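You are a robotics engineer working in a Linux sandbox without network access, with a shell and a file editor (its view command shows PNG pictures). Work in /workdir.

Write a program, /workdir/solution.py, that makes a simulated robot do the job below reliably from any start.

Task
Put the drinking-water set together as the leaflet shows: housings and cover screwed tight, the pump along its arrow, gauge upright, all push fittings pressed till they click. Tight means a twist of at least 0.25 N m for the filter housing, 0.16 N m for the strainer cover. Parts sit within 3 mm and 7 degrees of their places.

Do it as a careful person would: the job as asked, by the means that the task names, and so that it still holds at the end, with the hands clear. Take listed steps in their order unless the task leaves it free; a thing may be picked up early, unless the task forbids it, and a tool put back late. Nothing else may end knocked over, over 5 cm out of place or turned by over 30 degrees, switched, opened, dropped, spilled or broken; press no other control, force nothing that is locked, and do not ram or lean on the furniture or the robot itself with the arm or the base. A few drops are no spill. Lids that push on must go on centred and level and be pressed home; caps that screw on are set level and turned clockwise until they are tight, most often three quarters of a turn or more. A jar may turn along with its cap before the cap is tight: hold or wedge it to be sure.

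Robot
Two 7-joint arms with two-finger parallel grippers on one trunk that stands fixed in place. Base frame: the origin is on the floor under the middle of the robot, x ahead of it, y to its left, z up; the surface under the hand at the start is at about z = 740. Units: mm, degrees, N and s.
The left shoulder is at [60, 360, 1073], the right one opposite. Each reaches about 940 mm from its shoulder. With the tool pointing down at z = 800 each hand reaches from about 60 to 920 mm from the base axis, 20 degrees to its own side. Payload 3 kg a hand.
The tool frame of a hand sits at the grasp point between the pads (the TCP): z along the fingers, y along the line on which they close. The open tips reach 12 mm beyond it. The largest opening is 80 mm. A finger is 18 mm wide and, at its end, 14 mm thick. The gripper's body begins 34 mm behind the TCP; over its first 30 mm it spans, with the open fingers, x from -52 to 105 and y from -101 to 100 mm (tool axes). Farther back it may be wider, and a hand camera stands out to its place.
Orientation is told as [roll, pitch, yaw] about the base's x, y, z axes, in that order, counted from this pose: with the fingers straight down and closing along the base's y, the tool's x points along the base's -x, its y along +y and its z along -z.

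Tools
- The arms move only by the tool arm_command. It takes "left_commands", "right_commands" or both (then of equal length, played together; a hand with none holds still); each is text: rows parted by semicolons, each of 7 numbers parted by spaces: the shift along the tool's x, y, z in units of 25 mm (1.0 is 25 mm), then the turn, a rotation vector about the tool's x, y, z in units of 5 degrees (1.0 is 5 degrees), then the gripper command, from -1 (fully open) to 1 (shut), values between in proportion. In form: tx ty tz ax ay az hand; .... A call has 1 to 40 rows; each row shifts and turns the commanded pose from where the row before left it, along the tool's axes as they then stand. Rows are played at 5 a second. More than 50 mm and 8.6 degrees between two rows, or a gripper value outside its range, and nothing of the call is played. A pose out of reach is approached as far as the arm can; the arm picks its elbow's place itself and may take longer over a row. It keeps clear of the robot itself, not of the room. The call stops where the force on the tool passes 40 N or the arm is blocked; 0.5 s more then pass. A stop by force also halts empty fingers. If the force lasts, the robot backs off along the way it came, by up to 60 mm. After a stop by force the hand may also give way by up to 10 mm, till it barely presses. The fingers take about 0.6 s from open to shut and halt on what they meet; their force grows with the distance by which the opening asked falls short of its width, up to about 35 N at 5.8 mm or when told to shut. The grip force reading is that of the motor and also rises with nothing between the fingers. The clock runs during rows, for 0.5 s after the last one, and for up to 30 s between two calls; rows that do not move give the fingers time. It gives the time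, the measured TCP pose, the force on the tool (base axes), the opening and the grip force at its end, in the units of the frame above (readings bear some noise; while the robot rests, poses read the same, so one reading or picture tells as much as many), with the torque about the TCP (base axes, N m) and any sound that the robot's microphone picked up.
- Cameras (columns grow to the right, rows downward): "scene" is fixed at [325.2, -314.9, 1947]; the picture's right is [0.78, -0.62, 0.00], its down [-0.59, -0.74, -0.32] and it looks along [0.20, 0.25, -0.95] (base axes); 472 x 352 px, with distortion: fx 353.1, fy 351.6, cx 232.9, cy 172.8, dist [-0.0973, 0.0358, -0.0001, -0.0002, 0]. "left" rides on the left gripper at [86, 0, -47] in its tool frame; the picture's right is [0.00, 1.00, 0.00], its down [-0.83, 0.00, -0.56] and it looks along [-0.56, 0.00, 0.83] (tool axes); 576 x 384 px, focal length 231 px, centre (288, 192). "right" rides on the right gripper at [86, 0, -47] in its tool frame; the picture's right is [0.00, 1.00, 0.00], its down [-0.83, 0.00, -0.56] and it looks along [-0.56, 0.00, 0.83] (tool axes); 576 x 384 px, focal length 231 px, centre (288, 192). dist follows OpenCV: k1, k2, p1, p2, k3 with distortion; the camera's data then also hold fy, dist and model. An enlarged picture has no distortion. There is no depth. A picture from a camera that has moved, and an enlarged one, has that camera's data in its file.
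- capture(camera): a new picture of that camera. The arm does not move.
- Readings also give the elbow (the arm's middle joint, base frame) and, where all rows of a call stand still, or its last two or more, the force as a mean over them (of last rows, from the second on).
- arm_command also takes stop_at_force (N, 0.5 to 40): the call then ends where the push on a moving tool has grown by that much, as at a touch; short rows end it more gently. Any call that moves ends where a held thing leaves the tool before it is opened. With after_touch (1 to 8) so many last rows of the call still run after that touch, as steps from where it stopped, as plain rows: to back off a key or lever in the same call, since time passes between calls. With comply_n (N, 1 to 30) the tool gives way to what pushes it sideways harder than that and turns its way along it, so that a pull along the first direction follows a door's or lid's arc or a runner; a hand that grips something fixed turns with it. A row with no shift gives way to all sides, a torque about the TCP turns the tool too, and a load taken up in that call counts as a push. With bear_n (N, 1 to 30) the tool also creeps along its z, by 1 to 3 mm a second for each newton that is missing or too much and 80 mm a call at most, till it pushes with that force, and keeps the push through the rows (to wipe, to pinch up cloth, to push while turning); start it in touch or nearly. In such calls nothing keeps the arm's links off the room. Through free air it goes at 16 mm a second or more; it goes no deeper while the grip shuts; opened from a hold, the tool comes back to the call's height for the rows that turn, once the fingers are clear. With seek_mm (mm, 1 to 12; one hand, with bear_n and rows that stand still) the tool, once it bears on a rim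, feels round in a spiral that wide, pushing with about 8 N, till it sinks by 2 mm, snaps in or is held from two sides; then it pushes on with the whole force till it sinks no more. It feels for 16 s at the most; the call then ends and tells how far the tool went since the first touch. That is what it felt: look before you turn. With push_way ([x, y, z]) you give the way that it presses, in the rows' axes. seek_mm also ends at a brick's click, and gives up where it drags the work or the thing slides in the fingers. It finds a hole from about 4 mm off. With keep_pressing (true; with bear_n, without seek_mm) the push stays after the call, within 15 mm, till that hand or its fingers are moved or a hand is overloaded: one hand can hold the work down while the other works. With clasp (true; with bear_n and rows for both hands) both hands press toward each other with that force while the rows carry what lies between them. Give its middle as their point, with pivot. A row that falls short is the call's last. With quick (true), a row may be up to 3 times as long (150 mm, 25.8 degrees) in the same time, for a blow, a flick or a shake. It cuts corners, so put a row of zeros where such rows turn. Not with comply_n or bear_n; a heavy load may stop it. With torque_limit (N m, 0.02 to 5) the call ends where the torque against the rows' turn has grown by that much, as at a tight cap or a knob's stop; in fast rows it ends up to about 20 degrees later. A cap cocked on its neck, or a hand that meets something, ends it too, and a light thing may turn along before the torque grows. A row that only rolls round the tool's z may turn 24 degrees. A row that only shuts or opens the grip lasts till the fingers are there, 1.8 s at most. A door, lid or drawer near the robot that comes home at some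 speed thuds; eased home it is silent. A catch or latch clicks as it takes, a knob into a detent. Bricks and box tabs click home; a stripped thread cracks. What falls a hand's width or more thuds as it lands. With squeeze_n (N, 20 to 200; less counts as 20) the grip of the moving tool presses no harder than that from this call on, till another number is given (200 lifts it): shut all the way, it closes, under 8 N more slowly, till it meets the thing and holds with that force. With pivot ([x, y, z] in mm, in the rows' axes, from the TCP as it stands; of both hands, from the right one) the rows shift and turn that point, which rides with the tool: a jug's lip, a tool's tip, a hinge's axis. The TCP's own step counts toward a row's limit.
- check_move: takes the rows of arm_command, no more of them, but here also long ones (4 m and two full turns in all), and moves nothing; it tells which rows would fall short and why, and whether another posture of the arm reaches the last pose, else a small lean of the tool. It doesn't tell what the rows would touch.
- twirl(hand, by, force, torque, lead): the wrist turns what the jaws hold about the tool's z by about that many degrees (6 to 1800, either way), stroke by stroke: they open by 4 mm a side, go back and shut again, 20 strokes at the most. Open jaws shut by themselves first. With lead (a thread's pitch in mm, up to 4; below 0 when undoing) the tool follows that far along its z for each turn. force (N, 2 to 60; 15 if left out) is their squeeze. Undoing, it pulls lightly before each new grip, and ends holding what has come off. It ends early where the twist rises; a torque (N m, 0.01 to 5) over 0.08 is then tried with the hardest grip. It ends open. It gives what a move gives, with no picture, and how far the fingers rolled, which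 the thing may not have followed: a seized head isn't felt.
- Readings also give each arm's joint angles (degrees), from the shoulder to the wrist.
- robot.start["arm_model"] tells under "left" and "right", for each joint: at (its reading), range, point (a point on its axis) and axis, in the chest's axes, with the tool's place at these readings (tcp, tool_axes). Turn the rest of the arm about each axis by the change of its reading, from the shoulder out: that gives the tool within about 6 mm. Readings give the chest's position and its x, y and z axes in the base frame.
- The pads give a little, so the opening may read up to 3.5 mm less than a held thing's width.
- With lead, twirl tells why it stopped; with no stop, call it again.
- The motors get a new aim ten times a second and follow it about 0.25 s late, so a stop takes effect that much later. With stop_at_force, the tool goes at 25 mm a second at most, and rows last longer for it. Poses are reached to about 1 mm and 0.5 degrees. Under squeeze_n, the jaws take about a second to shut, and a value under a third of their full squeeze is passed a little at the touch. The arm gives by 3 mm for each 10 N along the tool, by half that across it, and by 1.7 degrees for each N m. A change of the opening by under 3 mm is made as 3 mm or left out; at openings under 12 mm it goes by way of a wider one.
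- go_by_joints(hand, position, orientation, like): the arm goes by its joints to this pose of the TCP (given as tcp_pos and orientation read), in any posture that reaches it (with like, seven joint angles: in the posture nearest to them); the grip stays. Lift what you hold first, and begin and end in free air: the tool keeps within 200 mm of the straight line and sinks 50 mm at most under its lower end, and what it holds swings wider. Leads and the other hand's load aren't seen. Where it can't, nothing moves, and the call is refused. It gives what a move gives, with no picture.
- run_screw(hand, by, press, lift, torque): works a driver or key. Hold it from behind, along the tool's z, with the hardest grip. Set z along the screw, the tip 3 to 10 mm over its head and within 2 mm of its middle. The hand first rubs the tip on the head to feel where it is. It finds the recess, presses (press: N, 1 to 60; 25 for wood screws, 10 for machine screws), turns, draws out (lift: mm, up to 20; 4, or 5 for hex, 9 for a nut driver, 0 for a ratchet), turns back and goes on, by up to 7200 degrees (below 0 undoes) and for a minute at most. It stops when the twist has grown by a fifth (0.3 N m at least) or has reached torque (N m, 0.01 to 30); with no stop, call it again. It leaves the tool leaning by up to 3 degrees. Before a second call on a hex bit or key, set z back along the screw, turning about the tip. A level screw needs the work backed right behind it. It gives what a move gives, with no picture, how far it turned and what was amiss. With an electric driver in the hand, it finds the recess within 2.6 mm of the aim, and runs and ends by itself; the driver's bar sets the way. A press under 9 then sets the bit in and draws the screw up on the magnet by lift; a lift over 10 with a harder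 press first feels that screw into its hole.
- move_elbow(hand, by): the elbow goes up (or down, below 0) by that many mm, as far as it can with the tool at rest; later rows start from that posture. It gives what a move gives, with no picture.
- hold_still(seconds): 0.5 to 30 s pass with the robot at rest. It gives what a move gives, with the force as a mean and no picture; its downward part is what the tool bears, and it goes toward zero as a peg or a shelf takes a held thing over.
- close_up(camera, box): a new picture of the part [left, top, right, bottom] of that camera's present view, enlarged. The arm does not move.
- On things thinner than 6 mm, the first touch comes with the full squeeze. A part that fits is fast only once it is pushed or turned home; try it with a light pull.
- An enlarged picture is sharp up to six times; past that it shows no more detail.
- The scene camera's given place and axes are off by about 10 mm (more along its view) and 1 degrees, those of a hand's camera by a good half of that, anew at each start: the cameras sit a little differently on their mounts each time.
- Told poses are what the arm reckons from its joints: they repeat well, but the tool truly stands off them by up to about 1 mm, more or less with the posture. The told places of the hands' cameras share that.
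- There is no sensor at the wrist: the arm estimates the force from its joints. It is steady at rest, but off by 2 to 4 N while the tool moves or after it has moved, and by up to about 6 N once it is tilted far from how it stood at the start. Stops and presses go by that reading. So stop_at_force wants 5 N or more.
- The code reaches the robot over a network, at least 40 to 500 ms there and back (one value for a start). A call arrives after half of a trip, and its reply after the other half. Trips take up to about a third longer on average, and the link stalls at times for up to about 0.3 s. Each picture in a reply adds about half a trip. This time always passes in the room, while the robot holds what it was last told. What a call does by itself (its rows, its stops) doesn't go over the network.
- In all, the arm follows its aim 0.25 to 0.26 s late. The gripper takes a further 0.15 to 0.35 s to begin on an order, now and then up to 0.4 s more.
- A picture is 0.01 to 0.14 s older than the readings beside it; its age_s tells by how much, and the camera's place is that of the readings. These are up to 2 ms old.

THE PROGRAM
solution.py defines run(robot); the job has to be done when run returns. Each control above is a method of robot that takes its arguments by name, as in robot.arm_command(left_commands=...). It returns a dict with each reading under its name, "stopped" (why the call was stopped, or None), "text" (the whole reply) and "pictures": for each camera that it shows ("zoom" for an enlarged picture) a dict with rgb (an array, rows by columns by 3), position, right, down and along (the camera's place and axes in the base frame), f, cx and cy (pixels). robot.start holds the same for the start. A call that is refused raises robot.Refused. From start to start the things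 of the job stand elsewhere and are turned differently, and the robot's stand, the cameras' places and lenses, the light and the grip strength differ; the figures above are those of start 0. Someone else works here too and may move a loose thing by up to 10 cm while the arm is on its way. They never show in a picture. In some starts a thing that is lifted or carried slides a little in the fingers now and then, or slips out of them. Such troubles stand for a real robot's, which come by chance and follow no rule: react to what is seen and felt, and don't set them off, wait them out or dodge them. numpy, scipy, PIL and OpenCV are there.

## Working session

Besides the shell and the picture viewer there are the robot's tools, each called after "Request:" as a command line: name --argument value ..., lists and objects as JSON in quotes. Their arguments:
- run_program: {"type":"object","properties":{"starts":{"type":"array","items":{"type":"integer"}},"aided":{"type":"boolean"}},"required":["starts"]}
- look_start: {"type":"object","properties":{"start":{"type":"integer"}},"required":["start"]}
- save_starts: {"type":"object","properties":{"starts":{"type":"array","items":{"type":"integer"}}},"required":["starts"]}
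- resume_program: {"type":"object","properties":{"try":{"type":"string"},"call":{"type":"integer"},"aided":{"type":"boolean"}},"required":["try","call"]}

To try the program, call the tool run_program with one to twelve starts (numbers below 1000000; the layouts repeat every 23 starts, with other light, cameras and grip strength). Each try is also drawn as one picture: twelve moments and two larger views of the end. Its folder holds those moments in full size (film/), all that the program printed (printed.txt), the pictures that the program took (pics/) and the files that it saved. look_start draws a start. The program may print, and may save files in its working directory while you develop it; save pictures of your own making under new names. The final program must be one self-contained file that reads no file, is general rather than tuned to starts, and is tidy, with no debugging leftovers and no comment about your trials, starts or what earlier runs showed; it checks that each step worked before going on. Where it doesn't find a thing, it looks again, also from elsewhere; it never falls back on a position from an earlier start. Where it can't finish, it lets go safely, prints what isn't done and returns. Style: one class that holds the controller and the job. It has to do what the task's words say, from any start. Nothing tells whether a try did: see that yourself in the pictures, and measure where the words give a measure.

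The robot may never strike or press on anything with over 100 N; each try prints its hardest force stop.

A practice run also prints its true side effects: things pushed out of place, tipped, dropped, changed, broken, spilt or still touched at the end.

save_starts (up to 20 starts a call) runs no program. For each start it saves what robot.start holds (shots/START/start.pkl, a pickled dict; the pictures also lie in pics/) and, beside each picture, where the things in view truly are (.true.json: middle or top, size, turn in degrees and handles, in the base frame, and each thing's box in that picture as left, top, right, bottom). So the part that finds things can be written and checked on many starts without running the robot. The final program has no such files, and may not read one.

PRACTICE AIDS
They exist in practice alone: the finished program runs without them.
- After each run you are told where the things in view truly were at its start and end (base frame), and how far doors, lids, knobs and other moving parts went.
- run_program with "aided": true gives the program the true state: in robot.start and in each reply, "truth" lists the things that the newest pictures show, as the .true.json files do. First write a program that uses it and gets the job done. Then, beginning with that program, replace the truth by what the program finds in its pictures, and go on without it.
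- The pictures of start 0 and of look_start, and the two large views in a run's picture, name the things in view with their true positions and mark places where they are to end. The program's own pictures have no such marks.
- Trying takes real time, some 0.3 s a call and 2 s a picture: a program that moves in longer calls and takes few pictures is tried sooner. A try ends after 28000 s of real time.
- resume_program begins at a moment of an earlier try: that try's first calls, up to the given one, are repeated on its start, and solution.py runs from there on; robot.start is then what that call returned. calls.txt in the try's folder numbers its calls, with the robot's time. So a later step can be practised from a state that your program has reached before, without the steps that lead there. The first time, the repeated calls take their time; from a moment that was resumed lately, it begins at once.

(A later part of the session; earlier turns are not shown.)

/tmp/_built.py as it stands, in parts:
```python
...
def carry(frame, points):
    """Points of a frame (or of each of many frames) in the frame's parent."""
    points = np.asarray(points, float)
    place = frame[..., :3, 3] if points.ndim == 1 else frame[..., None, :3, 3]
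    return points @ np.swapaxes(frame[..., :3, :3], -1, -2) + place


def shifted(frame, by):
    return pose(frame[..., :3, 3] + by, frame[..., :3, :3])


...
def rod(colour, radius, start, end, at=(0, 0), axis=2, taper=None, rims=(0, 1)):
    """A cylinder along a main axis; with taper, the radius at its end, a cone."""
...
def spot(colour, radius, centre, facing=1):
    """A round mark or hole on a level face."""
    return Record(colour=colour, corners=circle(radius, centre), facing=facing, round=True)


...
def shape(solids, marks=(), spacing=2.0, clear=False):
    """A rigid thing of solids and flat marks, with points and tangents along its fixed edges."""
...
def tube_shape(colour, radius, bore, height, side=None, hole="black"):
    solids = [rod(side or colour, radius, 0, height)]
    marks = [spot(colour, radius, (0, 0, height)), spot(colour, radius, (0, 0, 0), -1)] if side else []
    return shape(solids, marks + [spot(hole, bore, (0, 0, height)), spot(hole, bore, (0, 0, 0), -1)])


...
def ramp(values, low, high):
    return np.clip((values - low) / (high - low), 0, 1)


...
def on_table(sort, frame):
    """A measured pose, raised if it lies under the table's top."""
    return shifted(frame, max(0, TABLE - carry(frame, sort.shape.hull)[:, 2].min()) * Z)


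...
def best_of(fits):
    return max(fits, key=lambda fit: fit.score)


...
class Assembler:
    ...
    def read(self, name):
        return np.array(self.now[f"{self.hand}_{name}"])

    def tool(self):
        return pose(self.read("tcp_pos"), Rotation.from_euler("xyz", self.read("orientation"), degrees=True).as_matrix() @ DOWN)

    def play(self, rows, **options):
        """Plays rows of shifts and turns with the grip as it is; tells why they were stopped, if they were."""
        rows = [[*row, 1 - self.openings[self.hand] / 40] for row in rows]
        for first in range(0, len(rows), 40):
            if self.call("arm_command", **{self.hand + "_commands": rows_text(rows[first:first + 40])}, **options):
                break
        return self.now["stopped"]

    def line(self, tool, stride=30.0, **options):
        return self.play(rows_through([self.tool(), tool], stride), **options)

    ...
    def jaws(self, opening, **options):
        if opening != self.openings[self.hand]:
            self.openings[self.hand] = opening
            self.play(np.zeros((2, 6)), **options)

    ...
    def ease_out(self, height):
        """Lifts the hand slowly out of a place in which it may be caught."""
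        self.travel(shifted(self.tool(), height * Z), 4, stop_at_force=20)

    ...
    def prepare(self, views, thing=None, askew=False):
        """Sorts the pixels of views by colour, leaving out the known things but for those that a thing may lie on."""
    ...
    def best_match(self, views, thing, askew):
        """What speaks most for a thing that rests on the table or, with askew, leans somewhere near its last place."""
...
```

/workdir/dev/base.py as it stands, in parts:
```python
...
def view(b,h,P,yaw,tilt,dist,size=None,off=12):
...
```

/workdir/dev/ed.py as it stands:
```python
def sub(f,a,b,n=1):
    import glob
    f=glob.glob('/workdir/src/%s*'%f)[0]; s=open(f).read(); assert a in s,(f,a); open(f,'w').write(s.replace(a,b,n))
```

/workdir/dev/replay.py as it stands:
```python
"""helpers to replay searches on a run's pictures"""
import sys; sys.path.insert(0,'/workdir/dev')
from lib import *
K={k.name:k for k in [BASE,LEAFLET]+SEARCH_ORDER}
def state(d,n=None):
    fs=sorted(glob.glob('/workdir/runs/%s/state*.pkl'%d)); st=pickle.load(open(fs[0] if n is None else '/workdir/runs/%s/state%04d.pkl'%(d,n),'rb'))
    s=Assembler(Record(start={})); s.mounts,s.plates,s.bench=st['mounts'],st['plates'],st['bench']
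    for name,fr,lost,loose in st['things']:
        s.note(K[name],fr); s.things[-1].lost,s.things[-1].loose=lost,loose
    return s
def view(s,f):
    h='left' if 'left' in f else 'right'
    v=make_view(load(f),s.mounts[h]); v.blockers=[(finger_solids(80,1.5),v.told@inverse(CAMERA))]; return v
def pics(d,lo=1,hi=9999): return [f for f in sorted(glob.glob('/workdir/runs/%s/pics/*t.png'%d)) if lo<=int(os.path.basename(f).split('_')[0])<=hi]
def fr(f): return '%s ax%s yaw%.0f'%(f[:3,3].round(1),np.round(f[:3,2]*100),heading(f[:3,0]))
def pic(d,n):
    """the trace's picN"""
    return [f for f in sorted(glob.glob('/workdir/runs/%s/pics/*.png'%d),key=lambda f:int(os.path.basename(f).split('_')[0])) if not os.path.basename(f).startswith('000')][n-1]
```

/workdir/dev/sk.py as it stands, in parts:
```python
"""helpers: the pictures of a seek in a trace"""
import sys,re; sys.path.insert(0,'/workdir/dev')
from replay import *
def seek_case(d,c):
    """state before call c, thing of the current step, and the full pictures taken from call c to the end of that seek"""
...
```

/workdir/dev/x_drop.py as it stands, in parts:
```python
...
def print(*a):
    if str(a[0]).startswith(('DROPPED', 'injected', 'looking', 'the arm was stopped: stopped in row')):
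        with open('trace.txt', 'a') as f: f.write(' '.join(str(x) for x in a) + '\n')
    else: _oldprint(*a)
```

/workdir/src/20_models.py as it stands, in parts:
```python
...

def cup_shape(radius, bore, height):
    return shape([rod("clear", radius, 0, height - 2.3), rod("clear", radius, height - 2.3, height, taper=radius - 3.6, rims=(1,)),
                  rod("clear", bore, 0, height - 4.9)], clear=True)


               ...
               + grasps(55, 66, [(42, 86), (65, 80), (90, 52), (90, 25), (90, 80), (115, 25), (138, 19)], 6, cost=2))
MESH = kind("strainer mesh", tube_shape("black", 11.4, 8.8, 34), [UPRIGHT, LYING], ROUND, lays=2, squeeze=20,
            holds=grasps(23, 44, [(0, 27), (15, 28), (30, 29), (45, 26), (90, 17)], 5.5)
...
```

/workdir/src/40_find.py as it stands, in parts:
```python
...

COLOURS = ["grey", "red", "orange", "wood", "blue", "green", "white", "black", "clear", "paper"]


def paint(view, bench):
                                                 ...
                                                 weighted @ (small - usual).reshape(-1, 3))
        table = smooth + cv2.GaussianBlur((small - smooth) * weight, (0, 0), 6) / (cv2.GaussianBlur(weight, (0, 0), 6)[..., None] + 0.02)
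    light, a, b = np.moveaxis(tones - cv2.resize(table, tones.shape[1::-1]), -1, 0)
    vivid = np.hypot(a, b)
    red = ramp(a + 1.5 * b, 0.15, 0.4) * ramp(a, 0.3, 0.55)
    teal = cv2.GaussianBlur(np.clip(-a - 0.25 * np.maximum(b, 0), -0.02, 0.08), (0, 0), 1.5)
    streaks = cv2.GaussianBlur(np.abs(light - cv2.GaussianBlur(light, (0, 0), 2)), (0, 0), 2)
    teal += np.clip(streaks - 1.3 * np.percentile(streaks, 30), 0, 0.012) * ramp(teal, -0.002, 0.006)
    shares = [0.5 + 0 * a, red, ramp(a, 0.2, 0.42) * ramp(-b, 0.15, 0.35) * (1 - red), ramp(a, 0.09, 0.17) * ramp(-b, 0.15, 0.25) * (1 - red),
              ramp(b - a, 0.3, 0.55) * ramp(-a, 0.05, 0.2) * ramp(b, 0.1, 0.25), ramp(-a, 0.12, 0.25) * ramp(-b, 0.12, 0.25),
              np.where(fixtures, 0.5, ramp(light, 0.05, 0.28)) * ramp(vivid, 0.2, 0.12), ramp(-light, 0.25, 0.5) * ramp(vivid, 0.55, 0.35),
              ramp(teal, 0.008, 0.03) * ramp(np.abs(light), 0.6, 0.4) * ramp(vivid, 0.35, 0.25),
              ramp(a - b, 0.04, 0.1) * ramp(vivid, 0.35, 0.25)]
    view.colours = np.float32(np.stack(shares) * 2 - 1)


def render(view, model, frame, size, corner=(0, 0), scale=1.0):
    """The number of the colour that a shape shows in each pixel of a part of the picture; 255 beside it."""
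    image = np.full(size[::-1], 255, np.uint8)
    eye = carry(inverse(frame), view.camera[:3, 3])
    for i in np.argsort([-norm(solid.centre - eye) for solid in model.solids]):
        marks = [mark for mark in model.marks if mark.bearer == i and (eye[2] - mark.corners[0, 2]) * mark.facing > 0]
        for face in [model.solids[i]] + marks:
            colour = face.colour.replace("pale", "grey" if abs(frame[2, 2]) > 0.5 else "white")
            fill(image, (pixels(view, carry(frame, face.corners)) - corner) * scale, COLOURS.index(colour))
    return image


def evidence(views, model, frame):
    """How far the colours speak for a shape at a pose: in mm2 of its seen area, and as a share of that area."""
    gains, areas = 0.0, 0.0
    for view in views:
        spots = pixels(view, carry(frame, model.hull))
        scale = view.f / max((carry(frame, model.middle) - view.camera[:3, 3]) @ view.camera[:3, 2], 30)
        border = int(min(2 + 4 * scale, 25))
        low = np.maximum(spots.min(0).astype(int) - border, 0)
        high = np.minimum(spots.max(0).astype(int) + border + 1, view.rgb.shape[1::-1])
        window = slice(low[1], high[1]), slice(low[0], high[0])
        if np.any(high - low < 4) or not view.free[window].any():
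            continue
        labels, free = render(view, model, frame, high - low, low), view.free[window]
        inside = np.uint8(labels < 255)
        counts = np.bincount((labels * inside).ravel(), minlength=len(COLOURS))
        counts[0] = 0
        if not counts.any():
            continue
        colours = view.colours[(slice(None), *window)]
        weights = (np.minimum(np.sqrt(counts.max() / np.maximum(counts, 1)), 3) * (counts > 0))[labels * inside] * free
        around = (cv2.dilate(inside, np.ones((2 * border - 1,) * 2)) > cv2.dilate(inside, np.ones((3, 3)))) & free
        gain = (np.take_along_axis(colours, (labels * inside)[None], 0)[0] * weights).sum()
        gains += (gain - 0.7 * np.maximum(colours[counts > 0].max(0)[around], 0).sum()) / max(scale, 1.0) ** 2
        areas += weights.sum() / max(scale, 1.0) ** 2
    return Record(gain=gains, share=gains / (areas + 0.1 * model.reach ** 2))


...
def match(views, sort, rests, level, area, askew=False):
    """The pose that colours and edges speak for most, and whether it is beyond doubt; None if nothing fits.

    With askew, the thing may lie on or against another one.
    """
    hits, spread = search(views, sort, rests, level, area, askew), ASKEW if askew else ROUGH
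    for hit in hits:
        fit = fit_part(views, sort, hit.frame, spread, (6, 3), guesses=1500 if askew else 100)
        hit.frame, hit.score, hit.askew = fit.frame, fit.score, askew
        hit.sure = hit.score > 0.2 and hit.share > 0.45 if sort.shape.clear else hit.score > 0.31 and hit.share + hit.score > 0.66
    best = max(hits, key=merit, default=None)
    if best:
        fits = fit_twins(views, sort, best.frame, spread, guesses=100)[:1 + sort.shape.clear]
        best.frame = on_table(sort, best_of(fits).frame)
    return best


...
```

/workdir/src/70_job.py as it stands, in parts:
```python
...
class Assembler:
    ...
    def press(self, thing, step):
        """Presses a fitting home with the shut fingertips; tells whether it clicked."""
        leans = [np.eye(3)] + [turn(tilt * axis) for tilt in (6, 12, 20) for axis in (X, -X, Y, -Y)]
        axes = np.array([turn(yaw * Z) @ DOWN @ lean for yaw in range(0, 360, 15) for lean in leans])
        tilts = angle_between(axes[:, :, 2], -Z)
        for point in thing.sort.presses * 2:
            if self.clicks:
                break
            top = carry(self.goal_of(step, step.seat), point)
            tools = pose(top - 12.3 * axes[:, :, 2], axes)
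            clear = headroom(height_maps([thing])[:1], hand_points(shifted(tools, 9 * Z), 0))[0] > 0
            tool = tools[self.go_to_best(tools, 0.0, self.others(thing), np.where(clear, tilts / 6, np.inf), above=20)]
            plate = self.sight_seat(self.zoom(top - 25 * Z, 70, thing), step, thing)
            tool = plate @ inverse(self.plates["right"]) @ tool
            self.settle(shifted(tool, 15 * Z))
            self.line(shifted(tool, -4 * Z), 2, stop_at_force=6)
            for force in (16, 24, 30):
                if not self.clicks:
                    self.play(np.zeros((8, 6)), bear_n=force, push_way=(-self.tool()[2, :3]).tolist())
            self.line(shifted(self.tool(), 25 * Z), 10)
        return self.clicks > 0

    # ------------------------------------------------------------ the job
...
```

View /tmp/m.png

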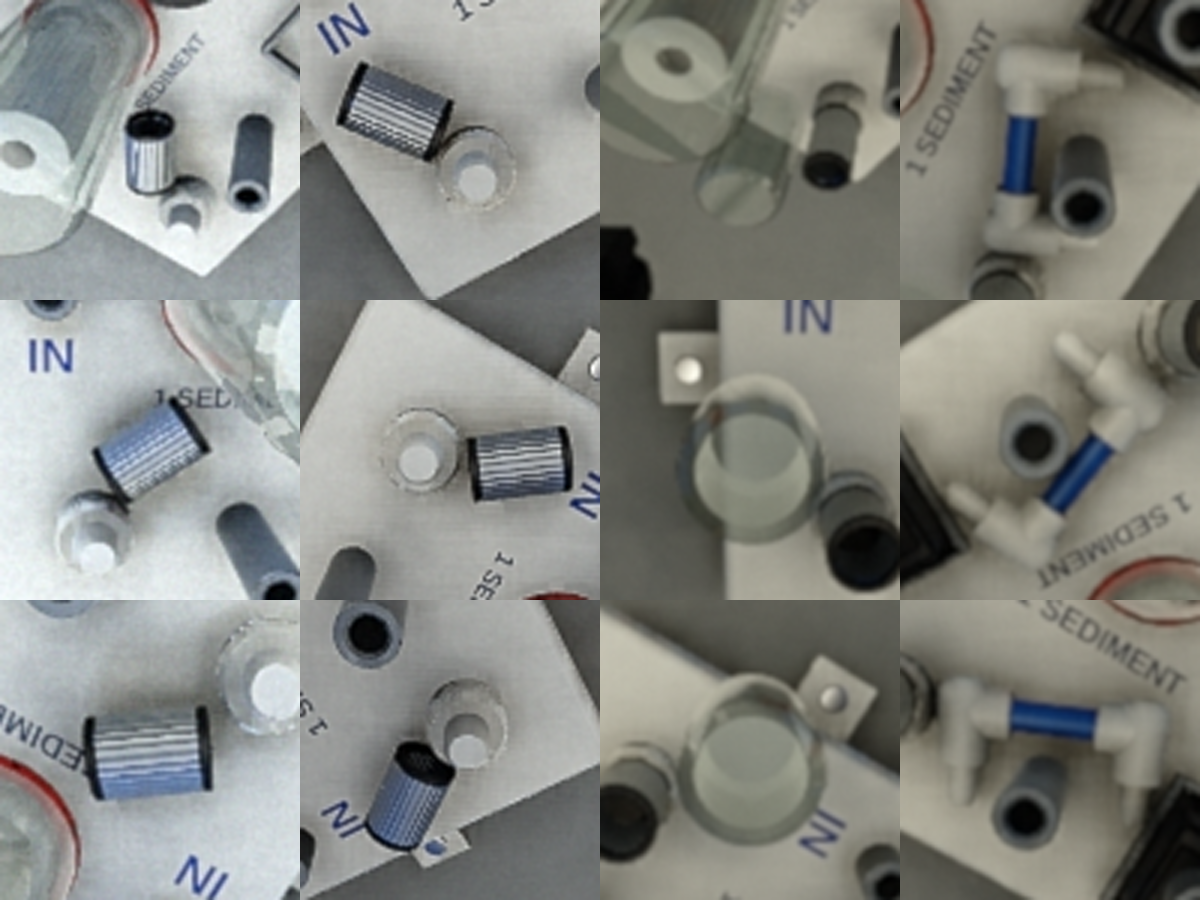

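```bash
cd /workdir; cat > /tmp/e.py <<'E'
import sys; sys.path.insert(0,'/workdir/dev')
from ed import sub
sub('20','''def cup_shape(''','''def mesh_shape():
    solids = [rod("black", 11.4, 0, 3, rims=(0,)), rod("steel", 11.4, 3, 31, rims=()), rod("black", 11.4, 31, 34, rims=(1,))]
    return shape(solids, [spot("black", 8.8, (0, 0, 34)), spot("black", 8.8, (0, 0, 0), -1)])


def cup_shape(''')
sub('20','tube_shape("black", 11.4, 8.8, 34)','mesh_shape()')
sub('40','''"clear", "paper"]
''','''"clear", "paper", "steel"]
LYING_LOOKS, STANDING_LOOKS = {"pale": "white"}, {"pale": "grey", "steel": "black"}
''')
sub('40','''            colour = face.colour.replace("pale", "grey" if abs(frame[2, 2]) > 0.5 else "white")''','''            colour = (STANDING_LOOKS if abs(frame[2, 2]) > 0.8 else LYING_LOOKS).get(face.colour, face.colour)''')
sub('40','''    shares = [0.5 + 0 * a''','''    unlike = np.abs(light - fixtures * np.median(np.append(light[fixtures], 0))) + 1.5 * vivid + 3 * streaks
    shares = [0.5 + 0 * a''')
sub('40','''ramp(a - b, 0.04, 0.1) * ramp(vivid, 0.35, 0.25)]''','''ramp(a - b, 0.04, 0.1) * ramp(vivid, 0.35, 0.25), ramp(unlike, 0.2, 0.45) * ramp(a - b, 0.3, 0.15)]''')
sub('40','''        gain = (np.take_along_axis(colours, (labels * inside)[None], 0)[0] * weights).sum()
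        gains += (gain - 0.7 * np.maximum(colours[counts > 0].max(0)[around], 0).sum()) / max(scale, 1.0) ** 2
        areas += weights.sum() / max(scale, 1.0) ** 2''','''        marks = np.take_along_axis(colours, (labels * inside)[None], 0)[0]
        gains += ((marks * weights).sum() - 0.7 * np.maximum(colours[counts > 0].max(0)[around], 0).sum()) / max(scale, 1.0) ** 2
        areas += weights[marks != 0].sum() / max(scale, 1.0) ** 2''')
sub('40','''        hit.sure = hit.score > 0.2 and hit.share > 0.45 if sort.shape.clear else hit.score > 0.31 and hit.share + hit.score > 0.66
''','''        if sort.shape.clear:
            hit.sure = hit.score > 0.2 and hit.share > min(0.45, 0.8 - hit.score)
        else:
            hit.sure = hit.score > 0.31 and hit.share > 0.66 - hit.score
''')
sub('40','''        best.frame = on_table(sort, best_of(fits).frame)''','''        best.frame = on_table(sort, max(fits, key=lambda fit: fit.score + 0.02 * fit.frame[2, 2]).frame)''')
sub('70','''            self.line(shifted(tool, -4 * Z), 2, stop_at_force=6)
            for force in (16, 24, 30):
                if not self.clicks:
                    self.play(np.zeros((8, 6)), bear_n=force, push_way=(-self.tool()[2, :3]).tolist())
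            self.line(shifted(self.tool(), 25 * Z), 10)
        return self.clicks > 0
''','''            sound = self.line(shifted(tool, -8 * Z), 2, stop_at_force=6)
            for force in (16, 24, 30):
                if sound and not self.clicks:
                    stopped = self.play(np.zeros((8, 6)), bear_n=force, push_way=(-self.tool()[2, :3]).tolist())
                    sound = not stopped and self.read("grip_width") < 0.5
            if not sound:
                self.jaws(24.0)
            self.ease_out(25)
            if not sound:
                break
        return self.clicks > 0
''')
E
python3 /tmp/e.py
cat > /tmp/t.py <<'E'
import sys; sys.path.insert(0,'/workdir/dev')
from sk import *
for d,c,p in (('074_start7',474,(657,68,775)),('074_start12',660,(634,92,775)),('074_start9',685,(650,120,792)),('074_start7',603,(643,119,792)),('074_start9',849,(636,35,772))):
    s,th,P,L=seek_case(d,c)
    last=[i for i,l in enumerate(L) if 'look_round' in l][-1]; k=0 if ' 740. ]' in L[last] or '740.]' in L[last] else 2
    V=s.prepare([view(s,f) for f in P[len(P)-3-k:len(P)-k]],th,True); t0=time.time()
    h=s.best_match(V,th,True); print(th.sort.name,p,h and '%.2f %.2f %s %s'%(h.share,h.score,h.sure,fr(h.frame)),h and carry(h.frame,th.sort.shape.middle),'%.0f'%(time.time()-t0))
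E
python3 /tmp/t.py; grep -h "bear_n" runs/0[5-7]*/trace.txt | grep -o " w [0-9.]*" | sort | uniq -c | sort -k3 -n | head -12
```

```text
strainer mesh (657, 68, 775) 0.42 0.63 True [647.8  81.9 775.5] ax[ 57. -82.   1.] yaw34 [657.49  67.99 775.6 ] 9
strainer mesh (634, 92, 775) 0.47 0.58 True [642.4  89.9 775.6] ax[81. 59.  1.] yaw-52 [656.04 100.   775.79] 7
strainer cover (650, 120, 792) 0.39 0.45 True [649.7 119.  817.1] ax[   0.    0. -100.] yaw-45 [649.68 119.06 789.09] 16
strainer cover (643, 119, 792) 0.13 0.50 False [643.7 121.4 763.1] ax[ -1.   0. 100.] yaw-19 [643.53 121.43 791.09] 8
link pipe (636, 35, 772) 0.46 0.31 True [617.8  27.3 772.9] ax[92. 40. -3.] yaw171 [635.7   35.14 772.34] 27
    229  w 0.0
      1  w 0.6
      1  w 0.8
      1  w 9.9
      1  w 10.1
      1  w 36.8
      1  w 39.5
      1  w 46.4
      1  w 46.5
      2  w 46.6
      3  w 46.7
      4  w 46.9
```

```bash
cd /workdir && ls && wc -l src/*.py
```

```text
__pycache__
dev
pics
runs
shots
solution.py
src
start0
    15 src/00_head.py
   190 src/10_geom.py
   181 src/20_models.py
   138 src/30_fit.py
   312 src/40_find.py
   112 src/50_arm.py
   281 src/60_room.py
   699 src/70_job.py
  1928 total
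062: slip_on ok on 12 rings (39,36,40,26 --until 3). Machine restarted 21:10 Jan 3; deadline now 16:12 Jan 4
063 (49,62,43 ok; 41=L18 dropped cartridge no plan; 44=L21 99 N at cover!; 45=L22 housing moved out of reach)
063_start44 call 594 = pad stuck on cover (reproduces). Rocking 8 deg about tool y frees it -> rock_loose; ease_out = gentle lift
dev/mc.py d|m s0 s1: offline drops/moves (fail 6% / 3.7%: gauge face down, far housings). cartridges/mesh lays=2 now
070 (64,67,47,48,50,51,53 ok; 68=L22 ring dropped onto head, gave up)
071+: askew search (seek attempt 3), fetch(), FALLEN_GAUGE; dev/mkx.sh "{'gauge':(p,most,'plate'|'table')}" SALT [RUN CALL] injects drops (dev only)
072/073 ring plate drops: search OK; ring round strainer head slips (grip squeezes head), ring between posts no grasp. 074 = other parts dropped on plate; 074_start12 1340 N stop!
```

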